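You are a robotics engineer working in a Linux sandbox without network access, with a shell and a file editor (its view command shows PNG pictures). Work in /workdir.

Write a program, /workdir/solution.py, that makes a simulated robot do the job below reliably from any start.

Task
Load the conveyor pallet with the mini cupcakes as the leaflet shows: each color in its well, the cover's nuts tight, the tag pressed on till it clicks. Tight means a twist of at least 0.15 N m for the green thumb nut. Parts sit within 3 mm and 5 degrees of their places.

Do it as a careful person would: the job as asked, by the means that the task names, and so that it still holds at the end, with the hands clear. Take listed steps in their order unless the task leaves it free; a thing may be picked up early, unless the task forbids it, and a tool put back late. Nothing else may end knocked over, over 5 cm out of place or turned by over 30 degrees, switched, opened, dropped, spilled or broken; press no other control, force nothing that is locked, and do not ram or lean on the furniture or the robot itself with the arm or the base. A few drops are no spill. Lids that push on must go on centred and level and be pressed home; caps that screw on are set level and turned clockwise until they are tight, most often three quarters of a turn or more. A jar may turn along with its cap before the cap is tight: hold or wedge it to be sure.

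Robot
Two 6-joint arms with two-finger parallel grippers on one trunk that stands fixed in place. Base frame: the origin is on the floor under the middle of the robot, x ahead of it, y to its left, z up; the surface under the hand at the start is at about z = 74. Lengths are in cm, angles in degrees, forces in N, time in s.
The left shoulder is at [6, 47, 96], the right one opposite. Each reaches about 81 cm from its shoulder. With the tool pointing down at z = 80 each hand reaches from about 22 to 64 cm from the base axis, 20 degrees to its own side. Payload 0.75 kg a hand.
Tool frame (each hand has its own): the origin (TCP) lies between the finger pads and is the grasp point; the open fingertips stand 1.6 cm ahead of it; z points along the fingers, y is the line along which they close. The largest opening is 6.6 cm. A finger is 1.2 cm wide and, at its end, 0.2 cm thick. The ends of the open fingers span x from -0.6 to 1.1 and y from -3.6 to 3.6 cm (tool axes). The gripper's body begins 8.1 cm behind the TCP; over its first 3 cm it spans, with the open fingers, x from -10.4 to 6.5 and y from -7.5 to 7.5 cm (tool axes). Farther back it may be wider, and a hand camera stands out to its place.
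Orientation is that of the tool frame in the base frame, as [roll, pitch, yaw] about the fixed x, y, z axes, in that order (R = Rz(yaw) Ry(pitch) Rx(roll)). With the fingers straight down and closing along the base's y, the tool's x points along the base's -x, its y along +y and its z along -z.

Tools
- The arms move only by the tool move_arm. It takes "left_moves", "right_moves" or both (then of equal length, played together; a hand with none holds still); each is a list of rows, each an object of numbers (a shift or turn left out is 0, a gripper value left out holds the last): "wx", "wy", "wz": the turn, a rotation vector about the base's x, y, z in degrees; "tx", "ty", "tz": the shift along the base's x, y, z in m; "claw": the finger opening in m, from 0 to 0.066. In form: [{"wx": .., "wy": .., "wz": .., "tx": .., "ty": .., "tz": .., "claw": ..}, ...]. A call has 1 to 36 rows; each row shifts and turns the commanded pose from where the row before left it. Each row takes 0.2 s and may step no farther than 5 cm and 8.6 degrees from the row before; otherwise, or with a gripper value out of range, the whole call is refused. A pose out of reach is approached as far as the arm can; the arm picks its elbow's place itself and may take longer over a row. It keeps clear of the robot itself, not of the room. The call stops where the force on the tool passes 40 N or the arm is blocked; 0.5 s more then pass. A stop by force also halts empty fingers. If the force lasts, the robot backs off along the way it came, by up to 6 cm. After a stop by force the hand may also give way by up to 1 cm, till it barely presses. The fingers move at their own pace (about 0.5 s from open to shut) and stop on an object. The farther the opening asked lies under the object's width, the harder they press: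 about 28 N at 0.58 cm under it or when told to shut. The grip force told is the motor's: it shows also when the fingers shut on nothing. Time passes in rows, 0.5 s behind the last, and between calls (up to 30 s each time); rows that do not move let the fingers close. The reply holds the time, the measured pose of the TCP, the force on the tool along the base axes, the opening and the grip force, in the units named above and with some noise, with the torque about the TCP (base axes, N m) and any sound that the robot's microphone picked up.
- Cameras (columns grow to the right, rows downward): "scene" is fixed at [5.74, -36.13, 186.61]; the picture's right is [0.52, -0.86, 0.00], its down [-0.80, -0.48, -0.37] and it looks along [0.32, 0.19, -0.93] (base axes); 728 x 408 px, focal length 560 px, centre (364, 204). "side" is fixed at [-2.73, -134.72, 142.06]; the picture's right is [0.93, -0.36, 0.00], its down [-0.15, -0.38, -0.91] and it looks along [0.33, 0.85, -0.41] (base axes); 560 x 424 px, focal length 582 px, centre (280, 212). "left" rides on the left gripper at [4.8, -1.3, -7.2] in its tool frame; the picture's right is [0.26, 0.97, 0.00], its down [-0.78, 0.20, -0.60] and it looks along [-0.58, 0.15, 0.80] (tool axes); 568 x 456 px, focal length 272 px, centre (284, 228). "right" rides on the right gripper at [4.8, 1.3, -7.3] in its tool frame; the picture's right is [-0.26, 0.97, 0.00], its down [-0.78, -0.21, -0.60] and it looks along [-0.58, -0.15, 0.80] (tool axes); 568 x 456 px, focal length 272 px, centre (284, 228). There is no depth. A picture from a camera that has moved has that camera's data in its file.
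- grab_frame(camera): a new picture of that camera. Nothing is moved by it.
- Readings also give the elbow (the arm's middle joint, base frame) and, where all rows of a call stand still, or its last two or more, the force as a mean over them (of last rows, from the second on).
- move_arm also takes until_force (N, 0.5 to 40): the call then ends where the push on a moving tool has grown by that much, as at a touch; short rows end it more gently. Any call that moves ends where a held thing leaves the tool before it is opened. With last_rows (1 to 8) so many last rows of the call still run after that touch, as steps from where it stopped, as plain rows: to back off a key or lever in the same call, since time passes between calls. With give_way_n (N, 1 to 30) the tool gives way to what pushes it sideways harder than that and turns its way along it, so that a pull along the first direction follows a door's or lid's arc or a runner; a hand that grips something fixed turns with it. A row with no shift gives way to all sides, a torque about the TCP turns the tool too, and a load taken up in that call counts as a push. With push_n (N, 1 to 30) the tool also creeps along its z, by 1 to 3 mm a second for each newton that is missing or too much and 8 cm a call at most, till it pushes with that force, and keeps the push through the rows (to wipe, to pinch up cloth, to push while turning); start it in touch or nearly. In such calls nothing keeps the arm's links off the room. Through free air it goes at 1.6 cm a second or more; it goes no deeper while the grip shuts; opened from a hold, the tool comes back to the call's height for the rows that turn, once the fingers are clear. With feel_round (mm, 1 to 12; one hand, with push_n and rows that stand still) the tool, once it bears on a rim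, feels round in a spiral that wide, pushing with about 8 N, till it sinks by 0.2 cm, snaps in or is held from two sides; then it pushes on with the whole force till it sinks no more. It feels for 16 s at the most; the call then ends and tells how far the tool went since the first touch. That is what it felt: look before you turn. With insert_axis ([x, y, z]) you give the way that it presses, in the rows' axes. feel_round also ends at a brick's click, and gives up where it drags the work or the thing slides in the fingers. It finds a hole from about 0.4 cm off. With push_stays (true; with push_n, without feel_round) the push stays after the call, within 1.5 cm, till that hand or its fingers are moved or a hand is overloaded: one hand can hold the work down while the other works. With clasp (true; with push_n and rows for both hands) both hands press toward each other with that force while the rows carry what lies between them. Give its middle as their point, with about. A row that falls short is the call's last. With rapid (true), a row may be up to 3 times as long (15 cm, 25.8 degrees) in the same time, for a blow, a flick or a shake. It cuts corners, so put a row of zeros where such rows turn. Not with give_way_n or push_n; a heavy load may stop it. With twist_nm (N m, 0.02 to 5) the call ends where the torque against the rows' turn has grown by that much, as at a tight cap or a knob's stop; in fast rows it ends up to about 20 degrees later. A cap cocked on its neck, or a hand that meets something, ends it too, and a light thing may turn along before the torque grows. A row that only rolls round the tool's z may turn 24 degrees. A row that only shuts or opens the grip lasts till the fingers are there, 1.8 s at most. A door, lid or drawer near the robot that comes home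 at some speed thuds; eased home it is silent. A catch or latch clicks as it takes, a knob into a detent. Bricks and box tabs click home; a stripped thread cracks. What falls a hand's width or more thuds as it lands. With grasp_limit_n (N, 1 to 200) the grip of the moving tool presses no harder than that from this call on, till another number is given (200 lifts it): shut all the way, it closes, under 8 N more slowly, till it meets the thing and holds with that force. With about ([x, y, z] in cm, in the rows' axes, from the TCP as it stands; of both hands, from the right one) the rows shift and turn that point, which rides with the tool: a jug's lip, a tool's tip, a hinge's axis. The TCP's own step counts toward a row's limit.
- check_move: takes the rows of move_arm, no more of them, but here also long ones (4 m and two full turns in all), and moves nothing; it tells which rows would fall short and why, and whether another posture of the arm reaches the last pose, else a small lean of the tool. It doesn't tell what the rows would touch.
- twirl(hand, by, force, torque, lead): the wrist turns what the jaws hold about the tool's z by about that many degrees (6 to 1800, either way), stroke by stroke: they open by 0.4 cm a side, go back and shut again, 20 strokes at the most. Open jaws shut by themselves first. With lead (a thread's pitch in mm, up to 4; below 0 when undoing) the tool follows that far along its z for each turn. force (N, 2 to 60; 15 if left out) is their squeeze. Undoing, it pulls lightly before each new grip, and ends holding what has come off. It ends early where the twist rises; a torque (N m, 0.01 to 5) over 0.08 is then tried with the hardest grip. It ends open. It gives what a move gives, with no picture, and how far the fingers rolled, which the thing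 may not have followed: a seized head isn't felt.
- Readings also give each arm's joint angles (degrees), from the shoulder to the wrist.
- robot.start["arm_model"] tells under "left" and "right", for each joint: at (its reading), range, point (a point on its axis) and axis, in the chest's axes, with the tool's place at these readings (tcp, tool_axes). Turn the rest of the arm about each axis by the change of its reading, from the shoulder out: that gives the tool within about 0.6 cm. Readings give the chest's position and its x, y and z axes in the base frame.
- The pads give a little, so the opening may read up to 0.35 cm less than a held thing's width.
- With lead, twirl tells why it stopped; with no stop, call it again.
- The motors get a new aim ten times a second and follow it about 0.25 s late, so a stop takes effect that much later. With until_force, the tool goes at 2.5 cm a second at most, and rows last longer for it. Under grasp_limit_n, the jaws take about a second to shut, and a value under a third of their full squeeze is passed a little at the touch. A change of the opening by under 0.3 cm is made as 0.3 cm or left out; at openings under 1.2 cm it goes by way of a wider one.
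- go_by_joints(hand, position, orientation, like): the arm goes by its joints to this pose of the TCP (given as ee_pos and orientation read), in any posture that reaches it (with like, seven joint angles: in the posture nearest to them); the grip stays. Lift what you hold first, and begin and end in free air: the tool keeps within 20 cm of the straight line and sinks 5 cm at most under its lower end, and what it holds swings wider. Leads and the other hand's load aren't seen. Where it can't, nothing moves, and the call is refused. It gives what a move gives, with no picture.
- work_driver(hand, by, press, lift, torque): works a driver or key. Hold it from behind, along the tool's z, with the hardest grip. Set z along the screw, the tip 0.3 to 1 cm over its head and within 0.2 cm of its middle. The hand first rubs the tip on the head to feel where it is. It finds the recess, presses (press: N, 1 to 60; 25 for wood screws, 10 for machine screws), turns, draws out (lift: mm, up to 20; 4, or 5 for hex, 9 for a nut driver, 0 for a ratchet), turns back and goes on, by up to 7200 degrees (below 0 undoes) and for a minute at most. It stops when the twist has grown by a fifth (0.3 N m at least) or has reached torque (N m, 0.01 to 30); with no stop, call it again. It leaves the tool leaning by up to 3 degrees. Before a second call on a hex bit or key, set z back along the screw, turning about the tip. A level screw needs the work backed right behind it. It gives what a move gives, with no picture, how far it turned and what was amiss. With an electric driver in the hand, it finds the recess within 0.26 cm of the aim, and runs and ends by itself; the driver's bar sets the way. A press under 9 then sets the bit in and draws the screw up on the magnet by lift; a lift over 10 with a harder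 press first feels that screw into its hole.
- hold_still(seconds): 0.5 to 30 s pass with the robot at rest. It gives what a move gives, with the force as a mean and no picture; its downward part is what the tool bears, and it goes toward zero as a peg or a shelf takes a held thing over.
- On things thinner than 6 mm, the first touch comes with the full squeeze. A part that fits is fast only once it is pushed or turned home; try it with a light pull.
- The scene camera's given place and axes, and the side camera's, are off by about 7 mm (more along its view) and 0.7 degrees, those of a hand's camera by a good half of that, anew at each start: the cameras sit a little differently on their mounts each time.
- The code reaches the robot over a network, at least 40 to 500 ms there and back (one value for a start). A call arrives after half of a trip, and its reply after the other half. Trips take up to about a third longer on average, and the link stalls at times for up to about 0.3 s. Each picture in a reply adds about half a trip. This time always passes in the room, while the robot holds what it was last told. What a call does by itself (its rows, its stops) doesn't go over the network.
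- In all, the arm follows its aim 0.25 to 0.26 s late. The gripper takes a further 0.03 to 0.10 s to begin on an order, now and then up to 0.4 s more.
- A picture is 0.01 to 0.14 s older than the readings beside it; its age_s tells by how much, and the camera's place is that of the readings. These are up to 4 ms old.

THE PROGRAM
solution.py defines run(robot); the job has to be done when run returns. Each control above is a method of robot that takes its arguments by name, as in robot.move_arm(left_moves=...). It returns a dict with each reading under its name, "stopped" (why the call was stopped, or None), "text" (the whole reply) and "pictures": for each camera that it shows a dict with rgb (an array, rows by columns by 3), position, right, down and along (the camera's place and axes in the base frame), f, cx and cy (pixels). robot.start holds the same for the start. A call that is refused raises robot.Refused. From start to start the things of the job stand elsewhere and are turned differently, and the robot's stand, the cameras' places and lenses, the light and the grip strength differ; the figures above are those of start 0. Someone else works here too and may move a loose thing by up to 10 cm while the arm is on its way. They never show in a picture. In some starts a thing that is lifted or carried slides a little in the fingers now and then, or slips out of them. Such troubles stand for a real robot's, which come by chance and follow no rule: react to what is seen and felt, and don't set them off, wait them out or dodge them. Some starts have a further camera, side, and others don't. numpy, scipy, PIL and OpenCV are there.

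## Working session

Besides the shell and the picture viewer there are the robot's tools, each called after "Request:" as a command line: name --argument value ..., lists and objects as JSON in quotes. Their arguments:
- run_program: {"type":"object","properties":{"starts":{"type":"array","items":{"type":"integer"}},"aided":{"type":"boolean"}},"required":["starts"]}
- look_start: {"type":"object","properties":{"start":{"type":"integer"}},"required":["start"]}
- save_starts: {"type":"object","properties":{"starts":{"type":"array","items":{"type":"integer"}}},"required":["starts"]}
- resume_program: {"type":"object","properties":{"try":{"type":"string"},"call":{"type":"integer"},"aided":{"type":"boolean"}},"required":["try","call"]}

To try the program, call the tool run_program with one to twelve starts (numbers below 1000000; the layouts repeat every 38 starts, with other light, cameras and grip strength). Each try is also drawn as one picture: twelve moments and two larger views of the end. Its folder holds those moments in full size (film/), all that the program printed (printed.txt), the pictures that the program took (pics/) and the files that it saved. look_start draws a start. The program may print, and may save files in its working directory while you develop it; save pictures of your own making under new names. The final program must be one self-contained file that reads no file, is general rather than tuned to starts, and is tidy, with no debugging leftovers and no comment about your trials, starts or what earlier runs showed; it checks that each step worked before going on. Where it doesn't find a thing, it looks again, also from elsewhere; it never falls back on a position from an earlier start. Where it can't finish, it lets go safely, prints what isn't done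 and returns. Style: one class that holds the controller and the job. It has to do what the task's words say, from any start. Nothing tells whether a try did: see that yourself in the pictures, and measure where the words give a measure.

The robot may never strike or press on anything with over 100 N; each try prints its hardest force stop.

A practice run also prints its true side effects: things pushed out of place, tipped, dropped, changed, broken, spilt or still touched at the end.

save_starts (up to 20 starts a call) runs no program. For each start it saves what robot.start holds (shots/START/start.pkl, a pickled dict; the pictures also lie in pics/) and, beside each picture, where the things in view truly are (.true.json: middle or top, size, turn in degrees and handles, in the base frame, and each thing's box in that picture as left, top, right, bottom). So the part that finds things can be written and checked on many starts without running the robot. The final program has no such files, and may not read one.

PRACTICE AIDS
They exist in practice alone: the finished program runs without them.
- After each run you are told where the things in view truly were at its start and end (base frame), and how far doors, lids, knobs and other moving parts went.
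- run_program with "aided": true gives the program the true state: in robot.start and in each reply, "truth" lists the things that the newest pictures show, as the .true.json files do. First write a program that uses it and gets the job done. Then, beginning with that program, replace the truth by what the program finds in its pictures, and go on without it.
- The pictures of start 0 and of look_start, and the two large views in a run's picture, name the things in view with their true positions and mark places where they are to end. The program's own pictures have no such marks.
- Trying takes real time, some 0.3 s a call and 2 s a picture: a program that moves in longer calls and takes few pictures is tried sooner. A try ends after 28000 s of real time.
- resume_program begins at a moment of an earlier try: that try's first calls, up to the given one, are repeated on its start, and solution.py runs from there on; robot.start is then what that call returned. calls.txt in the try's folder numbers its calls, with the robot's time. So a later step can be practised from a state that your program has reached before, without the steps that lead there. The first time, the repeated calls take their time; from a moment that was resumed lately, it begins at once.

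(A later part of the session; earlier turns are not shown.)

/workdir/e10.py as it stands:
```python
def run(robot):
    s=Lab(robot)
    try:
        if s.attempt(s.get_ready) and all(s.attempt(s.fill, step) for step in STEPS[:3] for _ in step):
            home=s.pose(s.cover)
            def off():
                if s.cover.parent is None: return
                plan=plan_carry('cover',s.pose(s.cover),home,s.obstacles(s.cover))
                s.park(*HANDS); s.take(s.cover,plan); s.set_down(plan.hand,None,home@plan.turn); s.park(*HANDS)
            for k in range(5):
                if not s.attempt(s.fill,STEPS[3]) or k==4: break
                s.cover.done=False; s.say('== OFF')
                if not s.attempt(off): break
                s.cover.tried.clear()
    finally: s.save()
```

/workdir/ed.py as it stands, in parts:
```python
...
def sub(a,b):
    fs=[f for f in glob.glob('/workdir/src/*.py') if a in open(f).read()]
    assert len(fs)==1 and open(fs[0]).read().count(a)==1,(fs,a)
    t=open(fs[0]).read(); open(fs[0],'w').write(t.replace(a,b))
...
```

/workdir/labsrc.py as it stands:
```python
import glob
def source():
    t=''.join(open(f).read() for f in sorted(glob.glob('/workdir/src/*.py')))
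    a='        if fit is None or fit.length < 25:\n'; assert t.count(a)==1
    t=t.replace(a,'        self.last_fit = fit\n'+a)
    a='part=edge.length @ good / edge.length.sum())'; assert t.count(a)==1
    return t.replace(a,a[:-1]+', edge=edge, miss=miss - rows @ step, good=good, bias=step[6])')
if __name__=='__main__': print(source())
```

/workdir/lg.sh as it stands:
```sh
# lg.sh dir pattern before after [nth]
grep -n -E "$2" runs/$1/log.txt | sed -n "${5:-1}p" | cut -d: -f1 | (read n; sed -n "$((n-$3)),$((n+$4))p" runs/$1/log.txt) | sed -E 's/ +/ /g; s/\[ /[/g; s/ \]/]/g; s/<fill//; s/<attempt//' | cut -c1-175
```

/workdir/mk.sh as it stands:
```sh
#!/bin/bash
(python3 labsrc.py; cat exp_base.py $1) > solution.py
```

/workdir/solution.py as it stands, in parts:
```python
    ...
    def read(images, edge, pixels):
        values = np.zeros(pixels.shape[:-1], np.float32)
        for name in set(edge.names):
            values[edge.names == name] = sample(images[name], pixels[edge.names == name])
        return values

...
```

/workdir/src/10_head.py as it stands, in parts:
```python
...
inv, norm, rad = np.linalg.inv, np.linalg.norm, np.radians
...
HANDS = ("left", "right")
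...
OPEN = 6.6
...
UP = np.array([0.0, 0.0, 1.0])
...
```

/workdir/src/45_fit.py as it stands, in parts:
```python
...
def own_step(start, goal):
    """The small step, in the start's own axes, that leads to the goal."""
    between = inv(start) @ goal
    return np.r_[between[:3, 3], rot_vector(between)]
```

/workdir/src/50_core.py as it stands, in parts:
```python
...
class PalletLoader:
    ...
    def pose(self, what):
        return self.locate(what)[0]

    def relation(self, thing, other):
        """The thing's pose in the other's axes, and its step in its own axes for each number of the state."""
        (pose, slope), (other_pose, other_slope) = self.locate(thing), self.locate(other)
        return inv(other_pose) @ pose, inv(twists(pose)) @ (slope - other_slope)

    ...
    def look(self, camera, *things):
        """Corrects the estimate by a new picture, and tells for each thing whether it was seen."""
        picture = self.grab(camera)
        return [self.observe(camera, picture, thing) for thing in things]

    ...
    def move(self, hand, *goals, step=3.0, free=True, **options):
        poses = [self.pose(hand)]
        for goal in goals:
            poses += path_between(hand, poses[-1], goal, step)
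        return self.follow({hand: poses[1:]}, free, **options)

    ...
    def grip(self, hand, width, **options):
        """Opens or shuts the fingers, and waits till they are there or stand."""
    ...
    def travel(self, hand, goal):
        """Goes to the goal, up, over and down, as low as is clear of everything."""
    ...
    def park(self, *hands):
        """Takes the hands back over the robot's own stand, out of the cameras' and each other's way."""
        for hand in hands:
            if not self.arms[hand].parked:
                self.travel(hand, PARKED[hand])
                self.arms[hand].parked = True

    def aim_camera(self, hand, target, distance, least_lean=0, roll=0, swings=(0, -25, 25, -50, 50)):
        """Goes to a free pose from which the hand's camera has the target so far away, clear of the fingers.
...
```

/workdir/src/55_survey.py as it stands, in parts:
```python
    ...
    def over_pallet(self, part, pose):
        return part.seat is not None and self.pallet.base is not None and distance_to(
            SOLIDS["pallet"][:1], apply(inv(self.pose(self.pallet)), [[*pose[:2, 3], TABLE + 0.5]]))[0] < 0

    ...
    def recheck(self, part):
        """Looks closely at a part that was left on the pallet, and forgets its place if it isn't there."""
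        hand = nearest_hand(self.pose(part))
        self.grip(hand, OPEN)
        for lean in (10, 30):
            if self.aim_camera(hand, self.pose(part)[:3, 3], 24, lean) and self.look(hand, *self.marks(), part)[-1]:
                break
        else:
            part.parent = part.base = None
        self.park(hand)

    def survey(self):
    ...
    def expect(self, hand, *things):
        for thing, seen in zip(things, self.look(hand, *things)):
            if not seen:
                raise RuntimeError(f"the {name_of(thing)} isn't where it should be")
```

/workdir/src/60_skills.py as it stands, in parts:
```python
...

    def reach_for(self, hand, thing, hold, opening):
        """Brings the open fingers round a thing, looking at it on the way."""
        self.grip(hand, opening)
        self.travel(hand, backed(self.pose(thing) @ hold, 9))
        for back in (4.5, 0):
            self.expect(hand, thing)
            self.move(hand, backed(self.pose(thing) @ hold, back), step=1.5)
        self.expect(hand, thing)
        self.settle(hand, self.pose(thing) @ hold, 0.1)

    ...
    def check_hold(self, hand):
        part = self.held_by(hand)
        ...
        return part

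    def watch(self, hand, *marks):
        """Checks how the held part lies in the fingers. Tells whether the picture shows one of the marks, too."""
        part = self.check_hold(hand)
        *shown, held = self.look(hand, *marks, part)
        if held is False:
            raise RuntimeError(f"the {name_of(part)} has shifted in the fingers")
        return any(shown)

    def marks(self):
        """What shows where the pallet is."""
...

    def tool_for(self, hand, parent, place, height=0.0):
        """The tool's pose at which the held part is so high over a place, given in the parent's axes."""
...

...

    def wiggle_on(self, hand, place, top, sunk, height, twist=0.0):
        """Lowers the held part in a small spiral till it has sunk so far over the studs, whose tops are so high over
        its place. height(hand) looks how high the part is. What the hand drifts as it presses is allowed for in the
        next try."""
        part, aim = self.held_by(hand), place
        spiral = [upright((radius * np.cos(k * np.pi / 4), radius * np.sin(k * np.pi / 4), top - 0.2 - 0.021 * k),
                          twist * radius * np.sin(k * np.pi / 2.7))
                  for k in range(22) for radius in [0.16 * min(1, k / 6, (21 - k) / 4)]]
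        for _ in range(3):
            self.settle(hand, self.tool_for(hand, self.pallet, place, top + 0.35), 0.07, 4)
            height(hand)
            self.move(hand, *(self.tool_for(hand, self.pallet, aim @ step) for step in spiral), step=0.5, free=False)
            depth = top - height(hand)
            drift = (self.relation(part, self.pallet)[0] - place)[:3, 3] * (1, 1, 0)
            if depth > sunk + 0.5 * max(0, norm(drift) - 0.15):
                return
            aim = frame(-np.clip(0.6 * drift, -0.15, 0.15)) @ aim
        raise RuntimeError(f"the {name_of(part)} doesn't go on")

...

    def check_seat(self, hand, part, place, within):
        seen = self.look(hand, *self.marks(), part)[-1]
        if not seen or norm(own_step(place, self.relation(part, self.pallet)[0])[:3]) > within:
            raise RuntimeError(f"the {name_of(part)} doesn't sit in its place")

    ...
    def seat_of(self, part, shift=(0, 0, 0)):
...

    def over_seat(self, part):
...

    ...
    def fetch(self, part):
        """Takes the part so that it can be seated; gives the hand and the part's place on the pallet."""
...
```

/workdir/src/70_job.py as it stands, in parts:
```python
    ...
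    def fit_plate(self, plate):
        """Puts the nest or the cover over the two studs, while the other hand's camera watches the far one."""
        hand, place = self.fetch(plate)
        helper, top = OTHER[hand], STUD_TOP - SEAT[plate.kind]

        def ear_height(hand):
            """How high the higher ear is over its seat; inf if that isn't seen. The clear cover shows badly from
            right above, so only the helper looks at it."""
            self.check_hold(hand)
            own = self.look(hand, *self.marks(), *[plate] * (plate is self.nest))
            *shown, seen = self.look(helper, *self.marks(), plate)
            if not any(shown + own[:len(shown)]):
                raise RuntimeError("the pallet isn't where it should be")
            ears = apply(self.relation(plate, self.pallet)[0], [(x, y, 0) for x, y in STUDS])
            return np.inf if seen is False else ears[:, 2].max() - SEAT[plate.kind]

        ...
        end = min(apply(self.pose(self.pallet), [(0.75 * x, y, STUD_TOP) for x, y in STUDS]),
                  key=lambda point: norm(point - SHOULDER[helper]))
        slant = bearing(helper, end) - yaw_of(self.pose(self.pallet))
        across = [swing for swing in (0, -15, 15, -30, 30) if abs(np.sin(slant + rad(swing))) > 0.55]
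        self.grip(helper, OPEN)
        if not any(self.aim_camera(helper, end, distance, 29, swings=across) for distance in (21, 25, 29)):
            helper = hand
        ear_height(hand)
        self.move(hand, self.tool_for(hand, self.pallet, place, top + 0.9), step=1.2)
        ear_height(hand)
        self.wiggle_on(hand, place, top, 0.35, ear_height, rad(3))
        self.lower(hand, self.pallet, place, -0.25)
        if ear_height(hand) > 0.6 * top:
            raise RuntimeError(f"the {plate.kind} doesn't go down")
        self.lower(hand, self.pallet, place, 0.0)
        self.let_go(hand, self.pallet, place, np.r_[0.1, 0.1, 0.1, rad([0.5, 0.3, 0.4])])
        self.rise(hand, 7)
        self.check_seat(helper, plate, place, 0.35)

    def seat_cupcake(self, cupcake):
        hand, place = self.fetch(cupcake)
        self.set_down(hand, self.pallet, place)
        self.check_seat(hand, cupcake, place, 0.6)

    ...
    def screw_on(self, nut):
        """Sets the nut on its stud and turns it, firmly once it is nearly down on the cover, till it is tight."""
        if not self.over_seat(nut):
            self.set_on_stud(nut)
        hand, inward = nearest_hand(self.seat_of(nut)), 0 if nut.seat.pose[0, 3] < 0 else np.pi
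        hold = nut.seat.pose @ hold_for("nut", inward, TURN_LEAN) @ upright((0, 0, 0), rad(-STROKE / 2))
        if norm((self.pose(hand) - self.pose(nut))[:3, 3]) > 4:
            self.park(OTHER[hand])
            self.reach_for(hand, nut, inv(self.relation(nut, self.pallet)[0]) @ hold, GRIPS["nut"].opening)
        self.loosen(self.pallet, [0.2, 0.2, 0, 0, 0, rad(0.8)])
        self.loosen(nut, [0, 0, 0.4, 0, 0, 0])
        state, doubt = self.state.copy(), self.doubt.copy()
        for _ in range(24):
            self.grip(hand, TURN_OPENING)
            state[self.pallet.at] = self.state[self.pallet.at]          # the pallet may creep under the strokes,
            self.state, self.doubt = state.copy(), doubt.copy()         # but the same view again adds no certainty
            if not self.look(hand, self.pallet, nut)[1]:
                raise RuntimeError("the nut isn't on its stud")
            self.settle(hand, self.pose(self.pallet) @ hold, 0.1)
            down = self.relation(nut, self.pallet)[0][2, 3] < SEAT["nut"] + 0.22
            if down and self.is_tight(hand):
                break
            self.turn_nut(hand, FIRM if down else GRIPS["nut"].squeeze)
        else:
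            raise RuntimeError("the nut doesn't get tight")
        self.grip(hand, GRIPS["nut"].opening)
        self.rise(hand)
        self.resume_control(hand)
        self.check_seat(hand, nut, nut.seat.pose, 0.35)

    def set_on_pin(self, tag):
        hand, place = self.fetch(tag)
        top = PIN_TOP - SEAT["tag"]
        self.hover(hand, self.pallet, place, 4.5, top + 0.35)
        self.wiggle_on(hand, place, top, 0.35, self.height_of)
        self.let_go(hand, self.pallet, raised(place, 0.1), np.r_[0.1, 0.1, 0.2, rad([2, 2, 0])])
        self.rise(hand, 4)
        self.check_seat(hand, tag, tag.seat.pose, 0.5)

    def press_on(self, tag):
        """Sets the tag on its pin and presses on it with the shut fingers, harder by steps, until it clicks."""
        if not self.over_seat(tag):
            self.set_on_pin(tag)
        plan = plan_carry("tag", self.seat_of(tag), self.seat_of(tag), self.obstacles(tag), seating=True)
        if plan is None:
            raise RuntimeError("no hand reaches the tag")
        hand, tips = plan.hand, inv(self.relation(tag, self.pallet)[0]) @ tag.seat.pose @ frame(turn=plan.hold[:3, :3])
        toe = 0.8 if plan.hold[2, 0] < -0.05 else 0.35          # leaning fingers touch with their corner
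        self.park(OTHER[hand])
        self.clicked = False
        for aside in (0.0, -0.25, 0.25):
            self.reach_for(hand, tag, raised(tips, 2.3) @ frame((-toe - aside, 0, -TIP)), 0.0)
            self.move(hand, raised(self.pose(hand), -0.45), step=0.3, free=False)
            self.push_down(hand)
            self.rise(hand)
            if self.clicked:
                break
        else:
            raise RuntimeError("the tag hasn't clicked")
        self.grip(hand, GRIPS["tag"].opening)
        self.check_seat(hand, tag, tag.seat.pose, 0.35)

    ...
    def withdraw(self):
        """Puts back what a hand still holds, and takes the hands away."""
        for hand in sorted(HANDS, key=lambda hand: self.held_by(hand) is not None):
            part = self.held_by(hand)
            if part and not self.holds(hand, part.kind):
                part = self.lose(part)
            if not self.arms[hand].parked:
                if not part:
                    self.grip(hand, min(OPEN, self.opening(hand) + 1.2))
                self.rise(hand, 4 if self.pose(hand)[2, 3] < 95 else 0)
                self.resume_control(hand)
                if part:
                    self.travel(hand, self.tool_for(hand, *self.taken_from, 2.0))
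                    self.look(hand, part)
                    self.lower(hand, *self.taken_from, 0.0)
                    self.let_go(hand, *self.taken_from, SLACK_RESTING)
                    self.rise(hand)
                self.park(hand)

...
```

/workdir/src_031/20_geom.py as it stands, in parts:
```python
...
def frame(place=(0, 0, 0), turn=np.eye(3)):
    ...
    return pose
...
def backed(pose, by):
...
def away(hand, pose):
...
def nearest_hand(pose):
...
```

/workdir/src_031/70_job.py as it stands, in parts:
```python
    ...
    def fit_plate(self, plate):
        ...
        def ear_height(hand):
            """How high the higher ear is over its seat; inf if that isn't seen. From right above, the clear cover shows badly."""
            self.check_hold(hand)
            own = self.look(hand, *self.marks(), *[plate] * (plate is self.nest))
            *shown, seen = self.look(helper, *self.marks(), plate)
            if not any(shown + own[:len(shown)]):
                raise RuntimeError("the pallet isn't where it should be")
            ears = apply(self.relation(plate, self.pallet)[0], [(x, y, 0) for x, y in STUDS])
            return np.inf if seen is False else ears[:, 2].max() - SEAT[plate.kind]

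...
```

```bash
cd /workdir && grep -n -E "^== |wiggle_on<fit_plate (left|right)|ear_height (left|right) cover|ear_height right pallet" runs/034_start48/log.txt | grep -v "settle<" | sed -E 's/ +/ /g; s/\[ /[/g; s/ \]/]/g' | awk '/take t[0-9]+ cover/{f=1} f' | grep -v "right pallet" | cut -c1-170 | head -90; grep "ear_height right pallet" runs/034_start48/log.txt | tail -3
```

```text
363:== take t516 cover left lean 24 cost 3.5
382: #103 ear_height right cover BAD true [45.1, -6.5, 87.1] tilt 1 off [0.14 0.7 0.14] rel [3.38 0.01 7.64] tl 0.3
388: #105 ear_height right cover ok p0.95 l494 s4 true [45.1, -6.8, 82.6] tilt 1 off [0.03 0.73 0.07] rel [3.41 -0.05 7.67] tl 0.5
397: #107 ear_height right cover ok p0.92 l479 s2 true [45.1, -6.6, 81.4] tilt 0 off [0.04 0.69 0.13] rel [3.44 -0.06 7.68] tl 0.2
403: #109 ear_height right cover ok p0.98 l447 s0 true [45.1, -6.7, 80.8] tilt 0 off [0.04 0.7 0.04] rel [3.46 -0.05 7.69] tl 0.2
409: #111 ear_height right cover ok p0.99 l447 s4 true [45.2, -6.7, 80.6] tilt 0 off [0.09 0.64 0.02] rel [3.53 -0.05 7.7] tl 0.1
415:== OFF
418:== take t590 cover left lean 24 cost 3.8
442:== fit_plate t636 cover
443:== take t636 cover left lean 24 cost 3.6
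462: #125 ear_height right cover BAD true [45.0, -6.7, 86.7] tilt 0 off [0.16 0.72 0.8] rel [3.36 0. 7.69] tl 0.2
468: #127 ear_height right cover ok p0.92 l497 s5 true [45.1, -6.6, 81.5] tilt 0 off [0.08 0.59 0.17] rel [3.65 -0.16 8.33] tl 0.6
477: #129 ear_height right cover ok p0.89 l486 s5 true [45.2, -6.6, 81.4] tilt 0 off [0.05 0.6 0.13] rel [3.74 -0.12 8.4] tl 0.0
483: #131 ear_height right cover ok p0.93 l491 s1 true [45.2, -6.6, 81.6] tilt 1 off [0.14 0.7 0.03] rel [3.77 -0.1 8.39] tl 0.3
492: #133 ear_height right cover ok p0.94 l478 s2 true [45.2, -6.6, 81.6] tilt 1 off [0.06 0.72 0.09] rel [3.82 -0.1 8.39] tl 0.3
498: #135 ear_height right cover ok p0.92 l486 s19 true [45.2, -6.7, 81.5] tilt 1 off [0.06 0.74 0.07] rel [3.7 -0.1 8.41] tl 0.6
507: #137 ear_height right cover ok p0.94 l519 s4 true [45.1, -6.6, 82.1] tilt 1 off [0.06 0.7 0.07] rel [3.65 -0.11 8.42] tl 0.3
513: #139 ear_height right cover ok p0.91 l478 s3 true [45.2, -6.7, 81.6] tilt 0 off [0.15 0.68 0.07] rel [3.68 -0.12 8.45] tl 0.1
514:== FAILED fit_plate RuntimeError("the cover doesn't go on")
515:== MISHAP the cover doesn't go on
516:== WITHDRAW
525:== survey t748
532:== fit_plate t748 cover
533:== take t748 cover left lean 24 cost 4.4
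550: #147 ear_height right cover BAD true [45.0, -6.6, 87.0] tilt 0 off [0.21 0.71 0.76] rel [3.39 0.05 7.65] tl 0.2
556: #149 ear_height right cover ok p0.94 l510 s7 true [45.2, -6.8, 82.2] tilt 1 off [0.01 0.57 0.16] rel [3.59 -0.17 8.45] tl 0.1
565: #151 ear_height right cover ok p0.93 l486 s17 true [45.2, -6.4, 81.8] tilt 0 off [0.06 0.59 -0.] rel [3.7 -0.08 8.39] tl 0.3
571: #153 ear_height right cover ok p0.83 l468 s17 true [45.2, -6.6, 81.4] tilt 2 off [0.03 0.6 0.09] rel [3.6 -0.08 8.41] tl 1.0
580: #155 ear_height right cover ok p0.91 l503 s2 true [45.2, -6.5, 82.0] tilt 1 off [0.06 0.62 0.07] rel [3.56 -0.06 8.4] tl 0.3
586: #157 ear_height right cover ok p0.86 l486 s3 true [45.2, -6.6, 81.6] tilt 1 off [0.1 0.69 0.03] rel [3.51 -0.07 8.43] tl 0.6
595: #159 ear_height right cover ok p0.90 l459 s0 true [45.1, -6.6, 81.5] tilt 0 off [0.11 0.65 0.1] rel [3.51 -0.07 8.44] tl 0.1
601: #161 ear_height right cover ok p0.90 l443 s14 true [45.1, -6.7, 81.0] tilt 1 off [0.12 0.67 0.12] rel [3.4 -0.05 8.48] tl 0.9
607: #163 ear_height right cover ok p0.94 l438 s2 true [45.2, -6.6, 80.6] tilt 0 off [0.14 0.64 0.06] rel [3.42 -0.04 8.51] tl 0.3
613:== OFF
616:== take t848 cover left lean 24 cost 3.8
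639:== fit_plate t893 cover
640:== take t893 cover left lean 24 cost 3.6
658: #177 ear_height right cover BAD true [44.8, -6.8, 86.8] tilt 0 off [0.18 0.66 0.08] rel [3.3 0.02 7.64] tl 0.2
664: #179 ear_height right cover ok p0.94 l480 s2 true [44.8, -6.6, 82.0] tilt 0 off [0.08 0.62 0.09] rel [3.28 -0.02 7.67] tl 0.3
673: #181 ear_height right cover ok p0.97 l483 s4 true [45.1, -6.6, 82.0] tilt 0 off [0.06 0.55 0.04] rel [3.34 -0.02 7.66] tl 0.2
679: #183 ear_height right cover ok p0.91 l437 s3 true [45.2, -6.6, 80.6] tilt 0 off [0.13 0.49 0.4] rel [3.7 -0.06 7.85] tl 4.0
688: #185 ear_height right cover ok p0.93 l456 s3 true [44.9, -6.5, 81.2] tilt 3 off [0.19 0.58 0.33] rel [3.73 0.04 8.] tl 0.4
694: #187 ear_height right cover ok p0.97 l453 s2 true [45.2, -6.5, 81.1] tilt 1 off [0.08 0.59 -0.06] rel [4. 0.09 8.33] tl 1.9
703: #189 ear_height right cover ok p0.98 l487 s2 true [45.1, -6.7, 82.1] tilt 1 off [0.13 0.66 -0.05] rel [4.03 0.07 8.26] tl 0.4
709: #191 ear_height right cover ok p0.90 l451 s1 true [45.1, -6.6, 81.3] tilt 0 off [0.1 0.67 -0.01] rel [4. 0.06 8.23] tl 0.3
715: #193 ear_height right cover ok p0.99 l433 s2 true [45.2, -6.7, 80.6] tilt 0 off [0.05 0.62 -0.01] rel [4.02 0.04 8.26] tl 0.2
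721:== OFF
724:== take t994 cover left lean 24 cost 3.8
731:== FAILED take RuntimeError("the cover isn't where it should be")
732:== MISHAP the cover isn't where it should be
733:== WITHDRAW
736:== survey t1015
747:== take t1026 cover left lean 24 cost 3.8
771:== fit_plate t1074 cover
772:== take t1074 cover left lean 24 cost 3.6
789: #212 ear_height right cover BAD true [45.1, -6.6, 87.1] tilt 1 off [0.09 0.68 0.12] rel [3.33 0.02 7.68] tl 0.4
795: #214 ear_height right cover ok p0.98 l452 s2 true [45.1, -6.5, 82.6] tilt 0 off [0.05 0.64 0.08] rel [3.35 -0.01 7.7] tl 0.3
804: #216 ear_height right cover ok p0.95 l516 s0 true [45.2, -6.6, 81.8] tilt 0 off [0.02 0.59 0.14] rel [3.35 -0.03 7.71] tl 0.1
810: #218 ear_height right cover ok p0.91 l488 s0 true [45.2, -6.5, 81.0] tilt 0 off [0.07 0.57 0.05] rel [3.35 -0.02 7.71] tl 0.2
816: #220 ear_height right cover ok p0.83 l446 s7 true [45.2, -6.7, 80.6] tilt 1 off [0.17 0.48 0.06] rel [3.36 -0.01 7.72] tl 0.5
822:== OFF
825:== take t1142 cover left lean 24 cost 3.7
849:== fit_plate t1189 cover
850:== take t1189 cover left lean 24 cost 3.6
868: #234 ear_height right cover BAD true [45.1, -6.6, 86.6] tilt 0 off [0.08 0.61 0.15] rel [3.34 0.03 7.68] tl 0.3
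874: #236 ear_height right cover ok p0.96 l460 s2 true [45.3, -6.7, 82.6] tilt 1 off [0.1 0.59 0.08] rel [3.37 0. 7.7] tl 0.6
883: #238 ear_height right cover ok p0.94 l493 s0 true [45.4, -6.6, 82.2] tilt 0 off [0.03 0.65 0.11] rel [3.38 -0. 7.71] tl 0.2
889: #240 ear_height right cover ok p0.87 l470 s0 true [45.2, -6.6, 81.2] tilt 1 off [0.05 0.58 0.07] rel [3.37 -0. 7.71] tl 0.5
898: #242 ear_height right cover ok p0.94 l501 s1 true [45.3, -6.7, 82.3] tilt 0 off [0.07 0.61 0.06] rel [3.39 -0.01 7.72] tl 0.3
904: #244 ear_height right cover ok p0.90 l478 s2 true [45.2, -6.6, 81.1] tilt 1 off [0.02 0.6 0.07] rel [3.37 0. 7.73] tl 0.4
910: #246 ear_height right cover ok p0.93 l432 s7 true [45.2, -6.6, 80.6] tilt 0 off [0.06 0.49 0.01] rel [3.39 -0. 7.78] tl 0.3
   #242 ear_height right pallet ok p0.98 l433 s0 true [45.1, -6.7, 75.9] tilt 0 off [ 0.16  0.72 -0.01]
   #244 ear_height right pallet ok p0.98 l433 s0 true [45.1, -6.7, 75.9] tilt 0 off [ 0.16  0.71 -0.01]
   #246 ear_height right pallet ok p0.99 l439 s0 true [45.1, -6.7, 75.9] tilt 0 off [ 0.16  0.71 -0.01]
```

```bash
cd /workdir && sed -n 462,513p runs/034_start48/log.txt | grep -E "^t|right cover" | sed -E 's/ +/ /g; s/\[ /[/g; s/ \]/]/g; s/<fill//; s/<attempt//' | cut -c1-170; echo;  sed -n 872,910p runs/034_start48/log.txt | grep -E "^t|right cover" | sed -E 's/ +/ /g; s/\[ /[/g; s/ \]/]/g; s/<fill//; s/<attempt//' | cut -c1-170
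```

```text
 #125 ear_height right cover BAD true [45.0, -6.7, 86.7] tilt 0 off [0.16 0.72 0.8] rel [3.36 0. 7.69] tl 0.2
t672 fit_plate left [45.21 -5.95 87.08] err [0. -0.01 0.26] [-0.2 0. -0.1] F [1.8, -2.9, -2.3] w 2.9 
 #127 ear_height right cover ok p0.92 l497 s5 true [45.1, -6.6, 81.5] tilt 0 off [0.08 0.59 0.17] rel [3.65 -0.16 8.33] tl 0.6
t675 settle<wiggle_on<fit_plate left [45.34 -5.77 87.23] err [0.14 0.01 0.76] [-0.5 -0.3 0.] F [-2.6, 2.2, -4.4] w 2.9 
t677 settle<wiggle_on<fit_plate left [45.34 -5.77 87.23] err [0.14 0.06 0.5] [-0.3 -0.5 0.] F [-0.1, 0.4, -2.6] w 2.9 
t678 settle<wiggle_on<fit_plate left [45.34 -5.77 87.23] err [0.08 0.02 0.35] [-0.3 -0.2 0.] F [2.2, -3.7, -3.2] w 2.9 
t680 settle<wiggle_on<fit_plate left [45.34 -5.77 87.23] err [-0.02 0.1 0.35] [0.1 -0.1 0.1] F [10.1, -16.1, -1.6] w 2.9 
 #129 ear_height right cover ok p0.89 l486 s5 true [45.2, -6.6, 81.4] tilt 0 off [0.05 0.6 0.13] rel [3.74 -0.12 8.4] tl 0.0
t687 wiggle_on<fit_plate left [45.36 -5.82 86.34] err [-0.05 -0.05 -0.53] [0.1 0. -0.] F [-10.0, 13.5, -3.6] w 2.9 
 #131 ear_height right cover ok p0.93 l491 s1 true [45.2, -6.6, 81.6] tilt 1 off [0.14 0.7 0.03] rel [3.77 -0.1 8.39] tl 0.3
t690 settle<wiggle_on<fit_plate left [45.31 -5.87 87.34] err [-0.03 -0.1 0.12] [-0.1 -0.2 -0.2] F [0.0, 1.3, -3.9] w 2.9 
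t692 settle<wiggle_on<fit_plate left [45.31 -5.87 87.34] err [-0.09 -0.17 0.15] [-0.2 0.1 -0.1] F [-3.1, 4.5, -5.0] w 2.9 
t693 settle<wiggle_on<fit_plate left [45.31 -5.87 87.34] err [-0.07 -0.07 -0.03] [0. 0.1 -0.1] F [7.7, -9.1, -1.6] w 2.9 
t695 settle<wiggle_on<fit_plate left [45.31 -5.87 87.34] err [-0. -0.05 0.3] [0.2 -0. -0.] F [11.5, -16.9, -3.0] w 2.9 
 #133 ear_height right cover ok p0.94 l478 s2 true [45.2, -6.6, 81.6] tilt 1 off [0.06 0.72 0.09] rel [3.82 -0.1 8.39] tl 0.3
t702 wiggle_on<fit_plate left [45.27 -5.9 86.37] err [0.03 -0.06 -0.45] [-0.2 -0.1 -0.1] F [-10.3, 13.5, -2.7] w 2.9 
 #135 ear_height right cover ok p0.92 l486 s19 true [45.2, -6.7, 81.5] tilt 1 off [0.06 0.74 0.07] rel [3.7 -0.1 8.41] tl 0.6
t706 settle<wiggle_on<fit_plate left [45.29 -5.89 87.33] err [-0.03 0.11 -0.41] [0.1 0.1 -0.3] F [-4.3, 4.4, -2.3] w 2.88 
t707 settle<wiggle_on<fit_plate left [45.29 -5.89 87.33] err [0.09 0.02 0.41] [-0.1 -0.2 -0.1] F [10.1, -14.8, -2.3] w 2.9 
t709 settle<wiggle_on<fit_plate left [45.29 -5.89 87.33] err [0.05 -0.04 0.05] [-0.2 -0.1 -0.1] F [-0.9, 0.1, -3.8] w 2.88 
t710 settle<wiggle_on<fit_plate left [45.29 -5.89 87.33] err [0.14 -0.08 -0.07] [-0.2 -0.2 -0.] F [-6.7, 8.1, -5.7] w 2.88 
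 #137 ear_height right cover ok p0.94 l519 s4 true [45.1, -6.6, 82.1] tilt 1 off [0.06 0.7 0.07] rel [3.65 -0.11 8.42] tl 0.3
t718 wiggle_on<fit_plate left [45.26 -5.9 86.32] err [-0.13 0.07 -0.69] [0.4 0.3 -0.1] F [-11.3, 15.2, -3.3] w 2.88 
 #139 ear_height right cover ok p0.91 l478 s3 true [45.2, -6.7, 81.6] tilt 0 off [0.15 0.68 0.07] rel [3.68 -0.12 8.45] tl 0.1

 #236 ear_height right cover ok p0.96 l460 s2 true [45.3, -6.7, 82.6] tilt 1 off [0.1 0.59 0.08] rel [3.37 0. 7.7] tl 0.6
t1227 settle<wiggle_on<fit_plate left [45.27 -5.92 86.54] err [0.16 0.01 0.33] [-0.1 -0.1 -0.1] F [1.0, 0.8, -3.9] w 3.04 
t1228 settle<wiggle_on<fit_plate left [45.27 -5.92 86.54] err [0.05 0.18 -0.03] [0.4 0.1 -0.1] F [7.0, -10.1, -1.6] w 3.04 
t1230 settle<wiggle_on<fit_plate left [45.27 -5.92 86.54] err [-0.1 -0.08 -0.35] [-0. -0.1 -0.2] F [-8.8, 11.6, -3.6] w 3.04 
t1231 settle<wiggle_on<fit_plate left [45.27 -5.92 86.54] err [-0.15 -0.05 -0.27] [0.1 0. -0.2] F [2.9, -2.8, -2.3] w 3.04 
 #238 ear_height right cover ok p0.94 l493 s0 true [45.4, -6.6, 82.2] tilt 0 off [0.03 0.65 0.11] rel [3.38 -0. 7.71] tl 0.2
t1239 wiggle_on<fit_plate left [45.28 -5.92 85.56] err [0.03 0.05 -0.25] [0.3 0.3 -0.] F [-1.2, 2.2, -1.6] w 3.04 
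 #240 ear_height right cover ok p0.87 l470 s0 true [45.2, -6.6, 81.2] tilt 1 off [0.05 0.58 0.07] rel [3.37 -0. 7.71] tl 0.5
t1242 settle<wiggle_on<fit_plate left [45.28 -5.93 86.55] err [0.03 0.05 -0.54] [0. 0. -0.] F [-10.6, 14.6, -2.7] w 3.04 
t1244 settle<wiggle_on<fit_plate left [45.28 -5.93 86.55] err [0.03 -0.08 0.17] [-0.2 -0.2 0.1] F [-6.1, 9.9, -3.1] w 3.04 
t1245 settle<wiggle_on<fit_plate left [45.28 -5.93 86.55] err [-0.07 -0. 0.13] [-0. 0.1 0.2] F [8.6, -12.7, -1.7] w 3.04 
t1247 settle<wiggle_on<fit_plate left [45.28 -5.93 86.55] err [-0.1 0.09 -0.35] [0.3 0.2 0.1] F [-0.3, 0.7, -2.4] w 3.04 
 #242 ear_height right cover ok p0.94 l501 s1 true [45.3, -6.7, 82.3] tilt 0 off [0.07 0.61 0.06] rel [3.39 -0.01 7.72] tl 0.3
t1255 wiggle_on<fit_plate left [45.28 -5.88 85.58] err [0.09 -0.01 -0.06] [0.1 -0.1 0.1] F [-9.2, 11.4, -3.2] w 3.04 
 #244 ear_height right cover ok p0.90 l478 s2 true [45.2, -6.6, 81.1] tilt 1 off [0.02 0.6 0.07] rel [3.37 0. 7.73] tl 0.4
t1258 lower<fit_plate left [45.26 -5.92 84.77] err [0.01 0.09 -0.45] [0.5 0.3 0.1] F [3.5, -2.4, -1.0] w 3.04 
 #246 ear_height right cover ok p0.93 l432 s7 true [45.2, -6.6, 80.6] tilt 0 off [0.06 0.49 0.01] rel [3.39 -0. 7.78] tl 0.3
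```

```bash
cd /workdir && cp -r src src_034 && cat ed.py && python - <<'EOF'
from ed import *
sub('''            """How high the higher ear is over its seat; inf if that isn't seen. The clear cover shows badly from
            right above, so only the helper looks at it."""
            self.check_hold(hand)
            own = self.look(hand, *self.marks(), *[plate] * (plate is self.nest))
            *shown, seen = self.look(helper, *self.marks(), plate)
            if not any(shown + own[:len(shown)]):
''','''            """How high the higher ear is over its seat; inf if that isn't seen. From right above, the clear cover
            and the nest under it can't be told apart, so only the helper looks at those."""
            self.check_hold(hand)
            own = self.look(hand, self.pallet, *[plate] * (plate is self.nest))
            *shown, seen = self.look(helper, *self.marks(), plate)
            if not any(shown + own[:1]):
''')
sub('''        hand, place = self.fetch(plate)
        helper, top''','''        if self.over_seat(plate) and self.off_seat(plate) < 0.3:
            return
        hand, place = self.fetch(plate)
        helper, top''')
sub('''        self.move(hand, self.tool_for(hand, self.pallet, place, top + 0.9), step=1.2)
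        ear_height(hand)
        self.wiggle_on(hand, place, top, 0.35, ear_height, rad(3))
''','''        self.move(hand, self.tool_for(hand, self.pallet, place, top + 1.4), step=1.2)
        ear_height(hand)
        self.wiggle_on(hand, place, top, 0.35, ear_height, twist=rad(3), deepest=1.0)
''')
sub('''height, twist=0.0):''','''height, twist=0.0, deepest=0.65):''')
sub('''                  for k in range(22) for radius in [0.16 * min(1, k / 6, (21 - k) / 4)]]
''','''                  for k in range(21) for radius in [0.16 * min(1, k / 6, (21 - k) / 4)]] + [frame(UP * (top - deepest))]
''')
sub('''    def check_seat(self, hand, part, place, within):
        seen = self.look(hand, *self.marks(), part)[-1]
        if not seen or norm(own_step(place, self.relation(part, self.pallet)[0])[:3]) > within:
''','''    def off_seat(self, part):
        return norm((self.pose(part) - self.seat_of(part))[:3, 3])

    def check_seat(self, hand, part, within):
        if not self.look(hand, *self.marks(), part)[-1] or self.off_seat(part) > within:
''')
sub('self.check_seat(helper, plate, place, 0.35)','self.check_seat(helper, plate, 0.35)')
sub('self.check_seat(hand, cupcake, place, 0.6)','self.check_seat(hand, cupcake, 0.6)')
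sub('self.check_seat(hand, nut, nut.seat.pose, 0.35)','self.check_seat(hand, nut, 0.35)')
sub('self.check_seat(hand, tag, tag.seat.pose, 0.5)','self.check_seat(hand, tag, 0.5)')
sub('self.check_seat(hand, tag, tag.seat.pose, 0.35)','self.check_seat(hand, tag, 0.35)')
sub('''    def reach_for(self, hand, thing, hold, opening):
        """Brings the open fingers round a thing, looking at it on the way."""
        self.grip(hand, opening)
        self.travel(hand, backed(self.pose(thing) @ hold, 9))
        for back in (4.5, 0):
            self.expect(hand, thing)
            self.move(hand, backed(self.pose(thing) @ hold, back), step=1.5)
        self.expect(hand, thing)
''','''    def guide_to(self, thing):
        """What shows a hand above the thing where it is: the clear cover doesn't show against the pallet."""
        return self.pallet if thing is self.cover and self.over_pallet(thing, self.pose(thing)) else thing

    def reach_for(self, hand, thing, hold, opening):
        """Brings the open fingers round a thing, looking on the way."""
        self.grip(hand, opening)
        self.travel(hand, backed(self.pose(thing) @ hold, 9))
        for back in (4.5, 0):
            self.expect(hand, self.guide_to(thing))
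            self.move(hand, backed(self.pose(thing) @ hold, back), step=1.5)
        self.expect(hand, self.guide_to(thing))
''')
sub('''        *shown, held = self.look(hand, *marks, part)
''','''        *shown, held = self.look(hand, *marks, self.guide_to(part))
''')
sub('''                    self.look(hand, part)
''','''                    self.look(hand, self.guide_to(part))
''')
sub('''        hand = nearest_hand(self.pose(part))
        self.grip(hand, OPEN)
        for lean in (10, 30):
            if self.aim_camera(hand, self.pose(part)[:3, 3], 24, lean) and self.look(hand, *self.marks(), part)[-1]:
                break
        else:
            part.parent = part.base = None
        self.park(hand)
''','''        for hand in sorted(HANDS, key=lambda hand: away(hand, self.pose(part))):
            self.grip(hand, OPEN)
            seen = any(self.look(hand, *self.marks(), part)[-1]
                       for lean in (10, 30) if self.aim_camera(hand, self.pose(part)[:3, 3], 24, lean))
            self.park(hand)
            if seen:
                return
        part.parent = part.base = None
''')
EOF
awk 'length>120' src/*.py; grep -n "check_seat" src/*.py
```

```text
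import glob
def sub(a,b):
    fs=[f for f in glob.glob('/workdir/src/*.py') if a in open(f).read()]
    assert len(fs)==1 and open(fs[0]).read().count(a)==1,(fs,a)
    t=open(fs[0]).read(); open(fs[0],'w').write(t.replace(a,b))
def between(a,z,b):
    fs=[f for f in glob.glob('/workdir/src/*.py') if a in open(f).read()]
    assert len(fs)==1 and open(fs[0]).read().count(a)==1,(fs,a)
    t=open(fs[0]).read(); i=t.index(a); j=t.index(z,i) if z else len(t); open(fs[0],'w').write(t[:i]+b+t[j:])
src/60_skills.py:115:    def check_seat(self, hand, part, within):
src/70_job.py:40:        self.check_seat(helper, plate, 0.35)
src/70_job.py:45:        self.check_seat(hand, cupcake, 0.6)
src/70_job.py:102:        self.check_seat(hand, nut, 0.35)
src/70_job.py:111:        self.check_seat(hand, tag, 0.5)
src/70_job.py:134:        self.check_seat(hand, tag, 0.35)
```

```bash
cd /workdir && ./mk.sh e10.py && python -c "import ast;ast.parse(open('solution.py').read())"
```

```text
(no output)
```

Request:
run_program --starts '[47,48,1001,1010,46,1008]' --aided true

```text
start 47: the program ran to its end; ended at 1036 s after 612 calls; force stops 0; side effects: none; picture: runs/035_start47/film.png
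truly, at the start (base frame, cm): conveyor pallet middle [49.7, -7.8, 75.9], turned -94.0 degrees; nest plate middle [48.0, -44.2, 75.8], turned 13.0 degrees; pink mini cupcake middle [27.1, -27.2, 76.7], turned 177.0 degrees; white mini cupcake middle [30.8, 12.9, 76.7], turned -68.0 degrees; brown mini cupcake middle [33.2, -4.8, 76.7], turned -1.0 degrees; white mini cupcake middle [35.5, -11.6, 76.7], turned 24.0 degrees; brown mini cupcake middle [28.5, 2.6, 76.7], turned -38.0 degrees; pink mini cupcake middle [26.8, -20.1, 76.7], turned -85.0 degrees; clear cover middle [39.0, 33.7, 77.9], turned 157.0 degrees; green thumb nut middle [28.2, -13.9, 74.8], turned -113.0 degrees; green thumb nut middle [47.2, 14.5, 74.8], turned -149.0 degrees; orange tag middle [41.5, -30.1, 74.9], turned 151.0 degrees
truly, at the end (base frame, cm): conveyor pallet middle [41.3, -5.0, 75.9], turned -94.0 degrees; nest plate middle [41.3, -4.9, 77.8], turned 86.0 degrees; pink mini cupcake middle [45.1, 1.6, 77.9], turned -171.0 degrees; white mini cupcake middle [38.3, 2.2, 77.9], turned -55.0 degrees; brown mini cupcake middle [37.9, -4.9, 77.9], turned -33.0 degrees; white mini cupcake middle [44.7, -5.1, 77.9], turned 5.0 degrees; brown mini cupcake middle [44.1, -12.1, 77.9], turned -56.0 degrees; pink mini cupcake middle [37.5, -11.6, 77.9], turned -104.0 degrees; clear cover middle [41.3, -4.9, 80.5], turned 86.0 degrees; green thumb nut middle [28.2, -13.9, 74.8], turned -113.0 degrees; green thumb nut middle [47.2, 14.5, 74.8], turned -149.0 degrees; orange tag middle [41.5, -30.1, 74.9], turned 151.0 degrees; cupcake pallet leaflet middle [73.3, -8.1, 87.3], turned -97.0 degrees

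start 48: the program ran to its end; ended at 1033 s after 591 calls; force stops 0; side effects: none; picture: runs/035_start48/film.png
truly, at the start (base frame, cm): conveyor pallet middle [46.5, -8.5, 75.9], turned -90.0 degrees; nest plate middle [45.6, -45.4, 75.8], turned 177.0 degrees; pink mini cupcake middle [32.5, -18.5, 76.7], turned 85.0 degrees; white mini cupcake middle [23.5, 7.1, 76.7], turned -101.0 degrees; brown mini cupcake middle [58.1, -31.2, 76.7], turned -133.0 degrees; white mini cupcake middle [31.2, -8.3, 76.7], turned -30.0 degrees; brown mini cupcake middle [31.1, 6.5, 76.7], turned -50.0 degrees; pink mini cupcake middle [24.4, -22.5, 76.7], turned -27.0 degrees; clear cover middle [43.3, 31.3, 77.9], turned 96.0 degrees; green thumb nut middle [23.2, -11.4, 74.8], turned 92.0 degrees; green thumb nut middle [41.4, 11.3, 74.8], turned -37.0 degrees; orange tag middle [39.3, -29.6, 74.9], turned 121.0 degrees; cupcake pallet leaflet middle [71.4, -1.6, 87.3], turned -102.0 degrees
truly, at the end (base frame, cm): conveyor pallet middle [45.2, -6.6, 75.9], turned -87.0 degrees; nest plate middle [45.2, -6.6, 77.8], turned -87.0 degrees; pink mini cupcake middle [42.2, -13.6, 77.9], turned 90.0 degrees; white mini cupcake middle [41.5, -0.1, 77.9], turned 143.0 degrees; brown mini cupcake middle [48.7, -13.3, 77.9], turned -115.0 degrees; white mini cupcake middle [48.5, -6.6, 77.9], turned -73.0 degrees; brown mini cupcake middle [41.6, -6.8, 77.9], turned -91.0 degrees; pink mini cupcake middle [48.3, 0.3, 77.9], turned -114.0 degrees; clear cover middle [45.3, -6.6, 80.5], turned 93.0 degrees; green thumb nut middle [23.2, -11.4, 74.8], turned 92.0 degrees; green thumb nut middle [32.1, 16.7, 74.8], turned -39.0 degrees; orange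 tag middle [39.3, -29.6, 74.9], turned 121.0 degrees; cupcake pallet leaflet middle [71.4, -1.6, 87.3], turned -102.0 degrees
At 316 s: the brown cupcake isn't where it should be
At 737 s: stopped in row 7 (left hand): the held thing left the tool; the commanded pose is now the measured one

start 1001: the program ran to its end; ended at 1195 s after 669 calls; force stops 0; side effects: none; picture: runs/035_start1001/film.png
truly, at the start (base frame, cm): conveyor pallet middle [53.6, -13.1, 75.9], turned -85.0 degrees; nest plate middle [54.3, -50.3, 75.8], turned -8.0 degrees; pink mini cupcake middle [39.5, -25.3, 76.7], turned 94.0 degrees; white mini cupcake middle [35.0, 11.0, 76.7], turned -76.0 degrees; brown mini cupcake middle [34.7, -10.6, 76.7], turned -9.0 degrees; white mini cupcake middle [55.2, 8.2, 76.7], turned -152.0 degrees; brown mini cupcake middle [35.1, -1.5, 76.7], turned -81.0 degrees; pink mini cupcake middle [29.5, -26.7, 76.7], turned 2.0 degrees; clear cover middle [53.6, 24.1, 77.9], turned 2.0 degrees; green thumb nut middle [36.0, -18.9, 74.8], turned 12.0 degrees; green thumb nut middle [44.3, 9.1, 74.8], turned -153.0 degrees; orange tag middle [44.1, -36.7, 74.9], turned 169.0 degrees
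truly, at the end (base frame, cm): conveyor pallet middle [46.3, -4.8, 75.9], turned -85.0 degrees; nest plate middle [46.4, -4.8, 77.8], turned 96.0 degrees; pink mini cupcake middle [43.6, -11.9, 77.9], turned 114.0 degrees; white mini cupcake middle [49.6, -4.6, 77.9], turned -145.0 degrees; brown mini cupcake middle [43.1, -5.1, 77.9], turned -18.0 degrees; white mini cupcake middle [42.3, 1.8, 77.9], turned -146.0 degrees; brown mini cupcake middle [50.3, -11.3, 77.9], turned -106.0 degrees; pink mini cupcake middle [49.0, 2.2, 77.9], turned -24.0 degrees; clear cover middle [46.4, -4.9, 80.5], turned -84.0 degrees; green thumb nut middle [36.0, -18.9, 74.8], turned 12.0 degrees; green thumb nut middle [28.9, -3.5, 74.8], turned -168.0 degrees; orange tag middle [44.1, -36.7, 74.9], turned 169.0 degrees; cupcake pallet leaflet middle [78.2, -17.6, 87.3], turned -83.0 degrees

start 1010: the program ran to its end; ended at 1177 s after 683 calls; force stops 0; side effects: none; picture: runs/035_start1010/film.png
truly, at the start (base frame, cm): conveyor pallet middle [52.9, -4.4, 75.9], turned -96.0 degrees; nest plate middle [45.1, -40.9, 75.8], turned -23.0 degrees; pink mini cupcake middle [29.6, -13.5, 76.7], turned 16.0 degrees; white mini cupcake middle [33.9, 16.5, 76.7], turned -143.0 degrees; brown mini cupcake middle [33.0, 0.7, 76.7], turned -1.0 degrees; white mini cupcake middle [38.5, -9.4, 76.7], turned 63.0 degrees; brown mini cupcake middle [37.1, 7.9, 76.7], turned -43.0 degrees; pink mini cupcake middle [38.6, -17.3, 76.7], turned 84.0 degrees; clear cover middle [57.3, 32.1, 77.9], turned 12.0 degrees; green thumb nut middle [42.3, 16.7, 74.8], turned -74.0 degrees; green thumb nut middle [55.0, 16.5, 74.8], turned -175.0 degrees; orange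 tag middle [33.1, -20.5, 74.9], turned 7.0 degrees
truly, at the end (base frame, cm): conveyor pallet middle [45.8, -3.0, 75.9], turned -96.0 degrees; nest plate middle [45.8, -2.9, 77.8], turned 84.0 degrees; pink mini cupcake middle [49.8, 3.6, 77.9], turned -7.0 degrees; white mini cupcake middle [43.1, 4.1, 77.9], turned -148.0 degrees; brown mini cupcake middle [48.4, -10.1, 77.9], turned -21.0 degrees; white mini cupcake middle [49.1, -3.2, 77.9], turned 12.0 degrees; brown mini cupcake middle [42.5, -2.7, 77.9], turned -34.0 degrees; pink mini cupcake middle [41.8, -9.5, 77.9], turned 78.0 degrees; clear cover middle [45.8, -2.9, 80.5], turned 84.0 degrees; green thumb nut middle [42.3, 16.7, 74.8], turned -74.0 degrees; green thumb nut middle [55.0, 16.5, 74.8], turned -175.0 degrees; orange tag middle [33.1, -20.5, 74.9], turned 7.0 degrees; cupcake pallet leaflet middle [78.6, -6.7, 87.3], turned -81.0 degrees
At 293 s: the pink cupcake isn't where it should be
At 1087 s: the cover doesn't go on

start 46: the program ran to its end; ended at 1014 s after 658 calls; force stops 0; side effects: none; picture: runs/035_start46/film.png
truly, at the start (base frame, cm): conveyor pallet middle [51.0, -3.6, 75.9], turned -94.0 degrees; nest plate middle [49.4, -40.2, 75.8], turned 11.0 degrees; pink mini cupcake middle [53.5, -25.5, 76.7], turned -37.0 degrees; white mini cupcake middle [29.4, 15.7, 76.7], turned -109.0 degrees; brown mini cupcake middle [37.5, -3.7, 76.7], turned -18.0 degrees; white mini cupcake middle [31.9, -13.6, 76.7], turned -121.0 degrees; brown mini cupcake middle [37.1, 3.9, 76.7], turned -60.0 degrees; pink mini cupcake middle [36.9, -24.4, 76.7], turned 99.0 degrees; clear cover middle [45.2, 40.3, 77.9], turned 153.0 degrees; green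 thumb nut middle [44.7, 22.6, 74.8], turned 92.0 degrees; green thumb nut middle [30.8, 3.9, 74.8], turned 77.0 degrees; orange tag middle [62.0, -24.3, 74.9], turned 96.0 degrees
truly, at the end (base frame, cm): conveyor pallet middle [45.2, -3.6, 75.9], turned -95.0 degrees; nest plate middle [45.1, -3.6, 77.8], turned 85.0 degrees; pink mini cupcake middle [41.1, -10.2, 77.9], turned -27.0 degrees; white mini cupcake middle [42.3, 3.6, 77.9], turned -45.0 degrees; brown mini cupcake middle [48.0, -10.6, 77.9], turned -22.0 degrees; white mini cupcake middle [48.4, -4.0, 77.9], turned 173.0 degrees; brown mini cupcake middle [41.8, -3.4, 77.9], turned -96.0 degrees; pink mini cupcake middle [49.2, 3.1, 77.9], turned 138.0 degrees; clear cover middle [45.2, -3.6, 80.5], turned 85.0 degrees; green thumb nut middle [44.7, 22.6, 74.8], turned 92.0 degrees; green thumb nut middle [30.8, 3.9, 74.8], turned 77.0 degrees; orange tag middle [62.0, -24.3, 74.9], turned 96.0 degrees; cupcake pallet leaflet middle [76.2, -6.3, 87.3], turned -90.0 degrees
At 348 s: the white cupcake isn't where it should be
At 534 s: the cover doesn't go on
At 550 s: stopped in row 25 (left hand): the held thing left the tool; the commanded pose is now the measured one

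start 1008: the program ran to its end; ended at 653 s after 425 calls; force stops 0; side effects: pallet cover is still touched; picture: runs/035_start1008/film.png
truly, at the start (base frame, cm): conveyor pallet middle [46.5, -8.5, 75.9], turned -90.0 degrees; nest plate middle [38.9, -51.2, 75.8], turned 51.0 degrees; pink mini cupcake middle [58.1, -30.0, 76.7], turned -138.0 degrees; white mini cupcake middle [42.9, 13.8, 76.7], turned 77.0 degrees; brown mini cupcake middle [31.7, 1.0, 76.7], turned -1.0 degrees; white mini cupcake middle [30.0, -11.7, 76.7], turned 63.0 degrees; brown mini cupcake middle [27.2, 12.3, 76.7], turned -91.0 degrees; pink mini cupcake middle [26.0, -22.2, 76.7], turned 170.0 degrees; clear cover middle [51.5, 31.6, 77.9], turned -19.0 degrees; green thumb nut middle [57.6, -1.2, 74.8], turned -2.0 degrees; green thumb nut middle [60.5, 10.2, 74.8], turned -95.0 degrees; orange tag middle [32.6, -21.6, 74.9], turned 22.0 degrees
truly, at the end (base frame, cm): conveyor pallet middle [43.8, -7.3, 75.9], turned -89.0 degrees; nest plate middle [43.8, -7.3, 77.8], turned 91.0 degrees; pink mini cupcake middle [46.9, -0.4, 77.9], turned -106.0 degrees; white mini cupcake middle [40.2, -0.4, 77.9], turned 79.0 degrees; brown mini cupcake middle [40.4, -7.4, 77.9], turned -30.0 degrees; white mini cupcake middle [47.2, -7.3, 77.9], turned 34.0 degrees; brown mini cupcake middle [47.1, -14.1, 77.9], turned -135.0 degrees; pink mini cupcake middle [40.5, -14.1, 77.9], turned 171.0 degrees; clear cover middle [43.7, -7.1, 83.0], turned -89.0 degrees; green thumb nut middle [34.6, 15.0, 74.8], turned 55.0 degrees; green thumb nut middle [60.5, 10.2, 74.8], turned -95.0 degrees; orange tag middle [32.6, -21.6, 74.9], turned 22.0 degrees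; cupcake pallet leaflet middle [74.8, -6.0, 87.3], turned -94.0 degrees
At 165 s: stopped in row 5 (right hand): the held thing left the tool; the commanded pose is now the measured one
At 508 s: stopped in row 6 (left hand): the held thing left the tool; the commanded pose is now the measured one
At 541 s: the cover has shifted in the fingers
At 577 s: the pallet isn't where it should be
At 611 s: the cover has shifted in the fingers
At 653 s: the cover has shifted in the fingers
```

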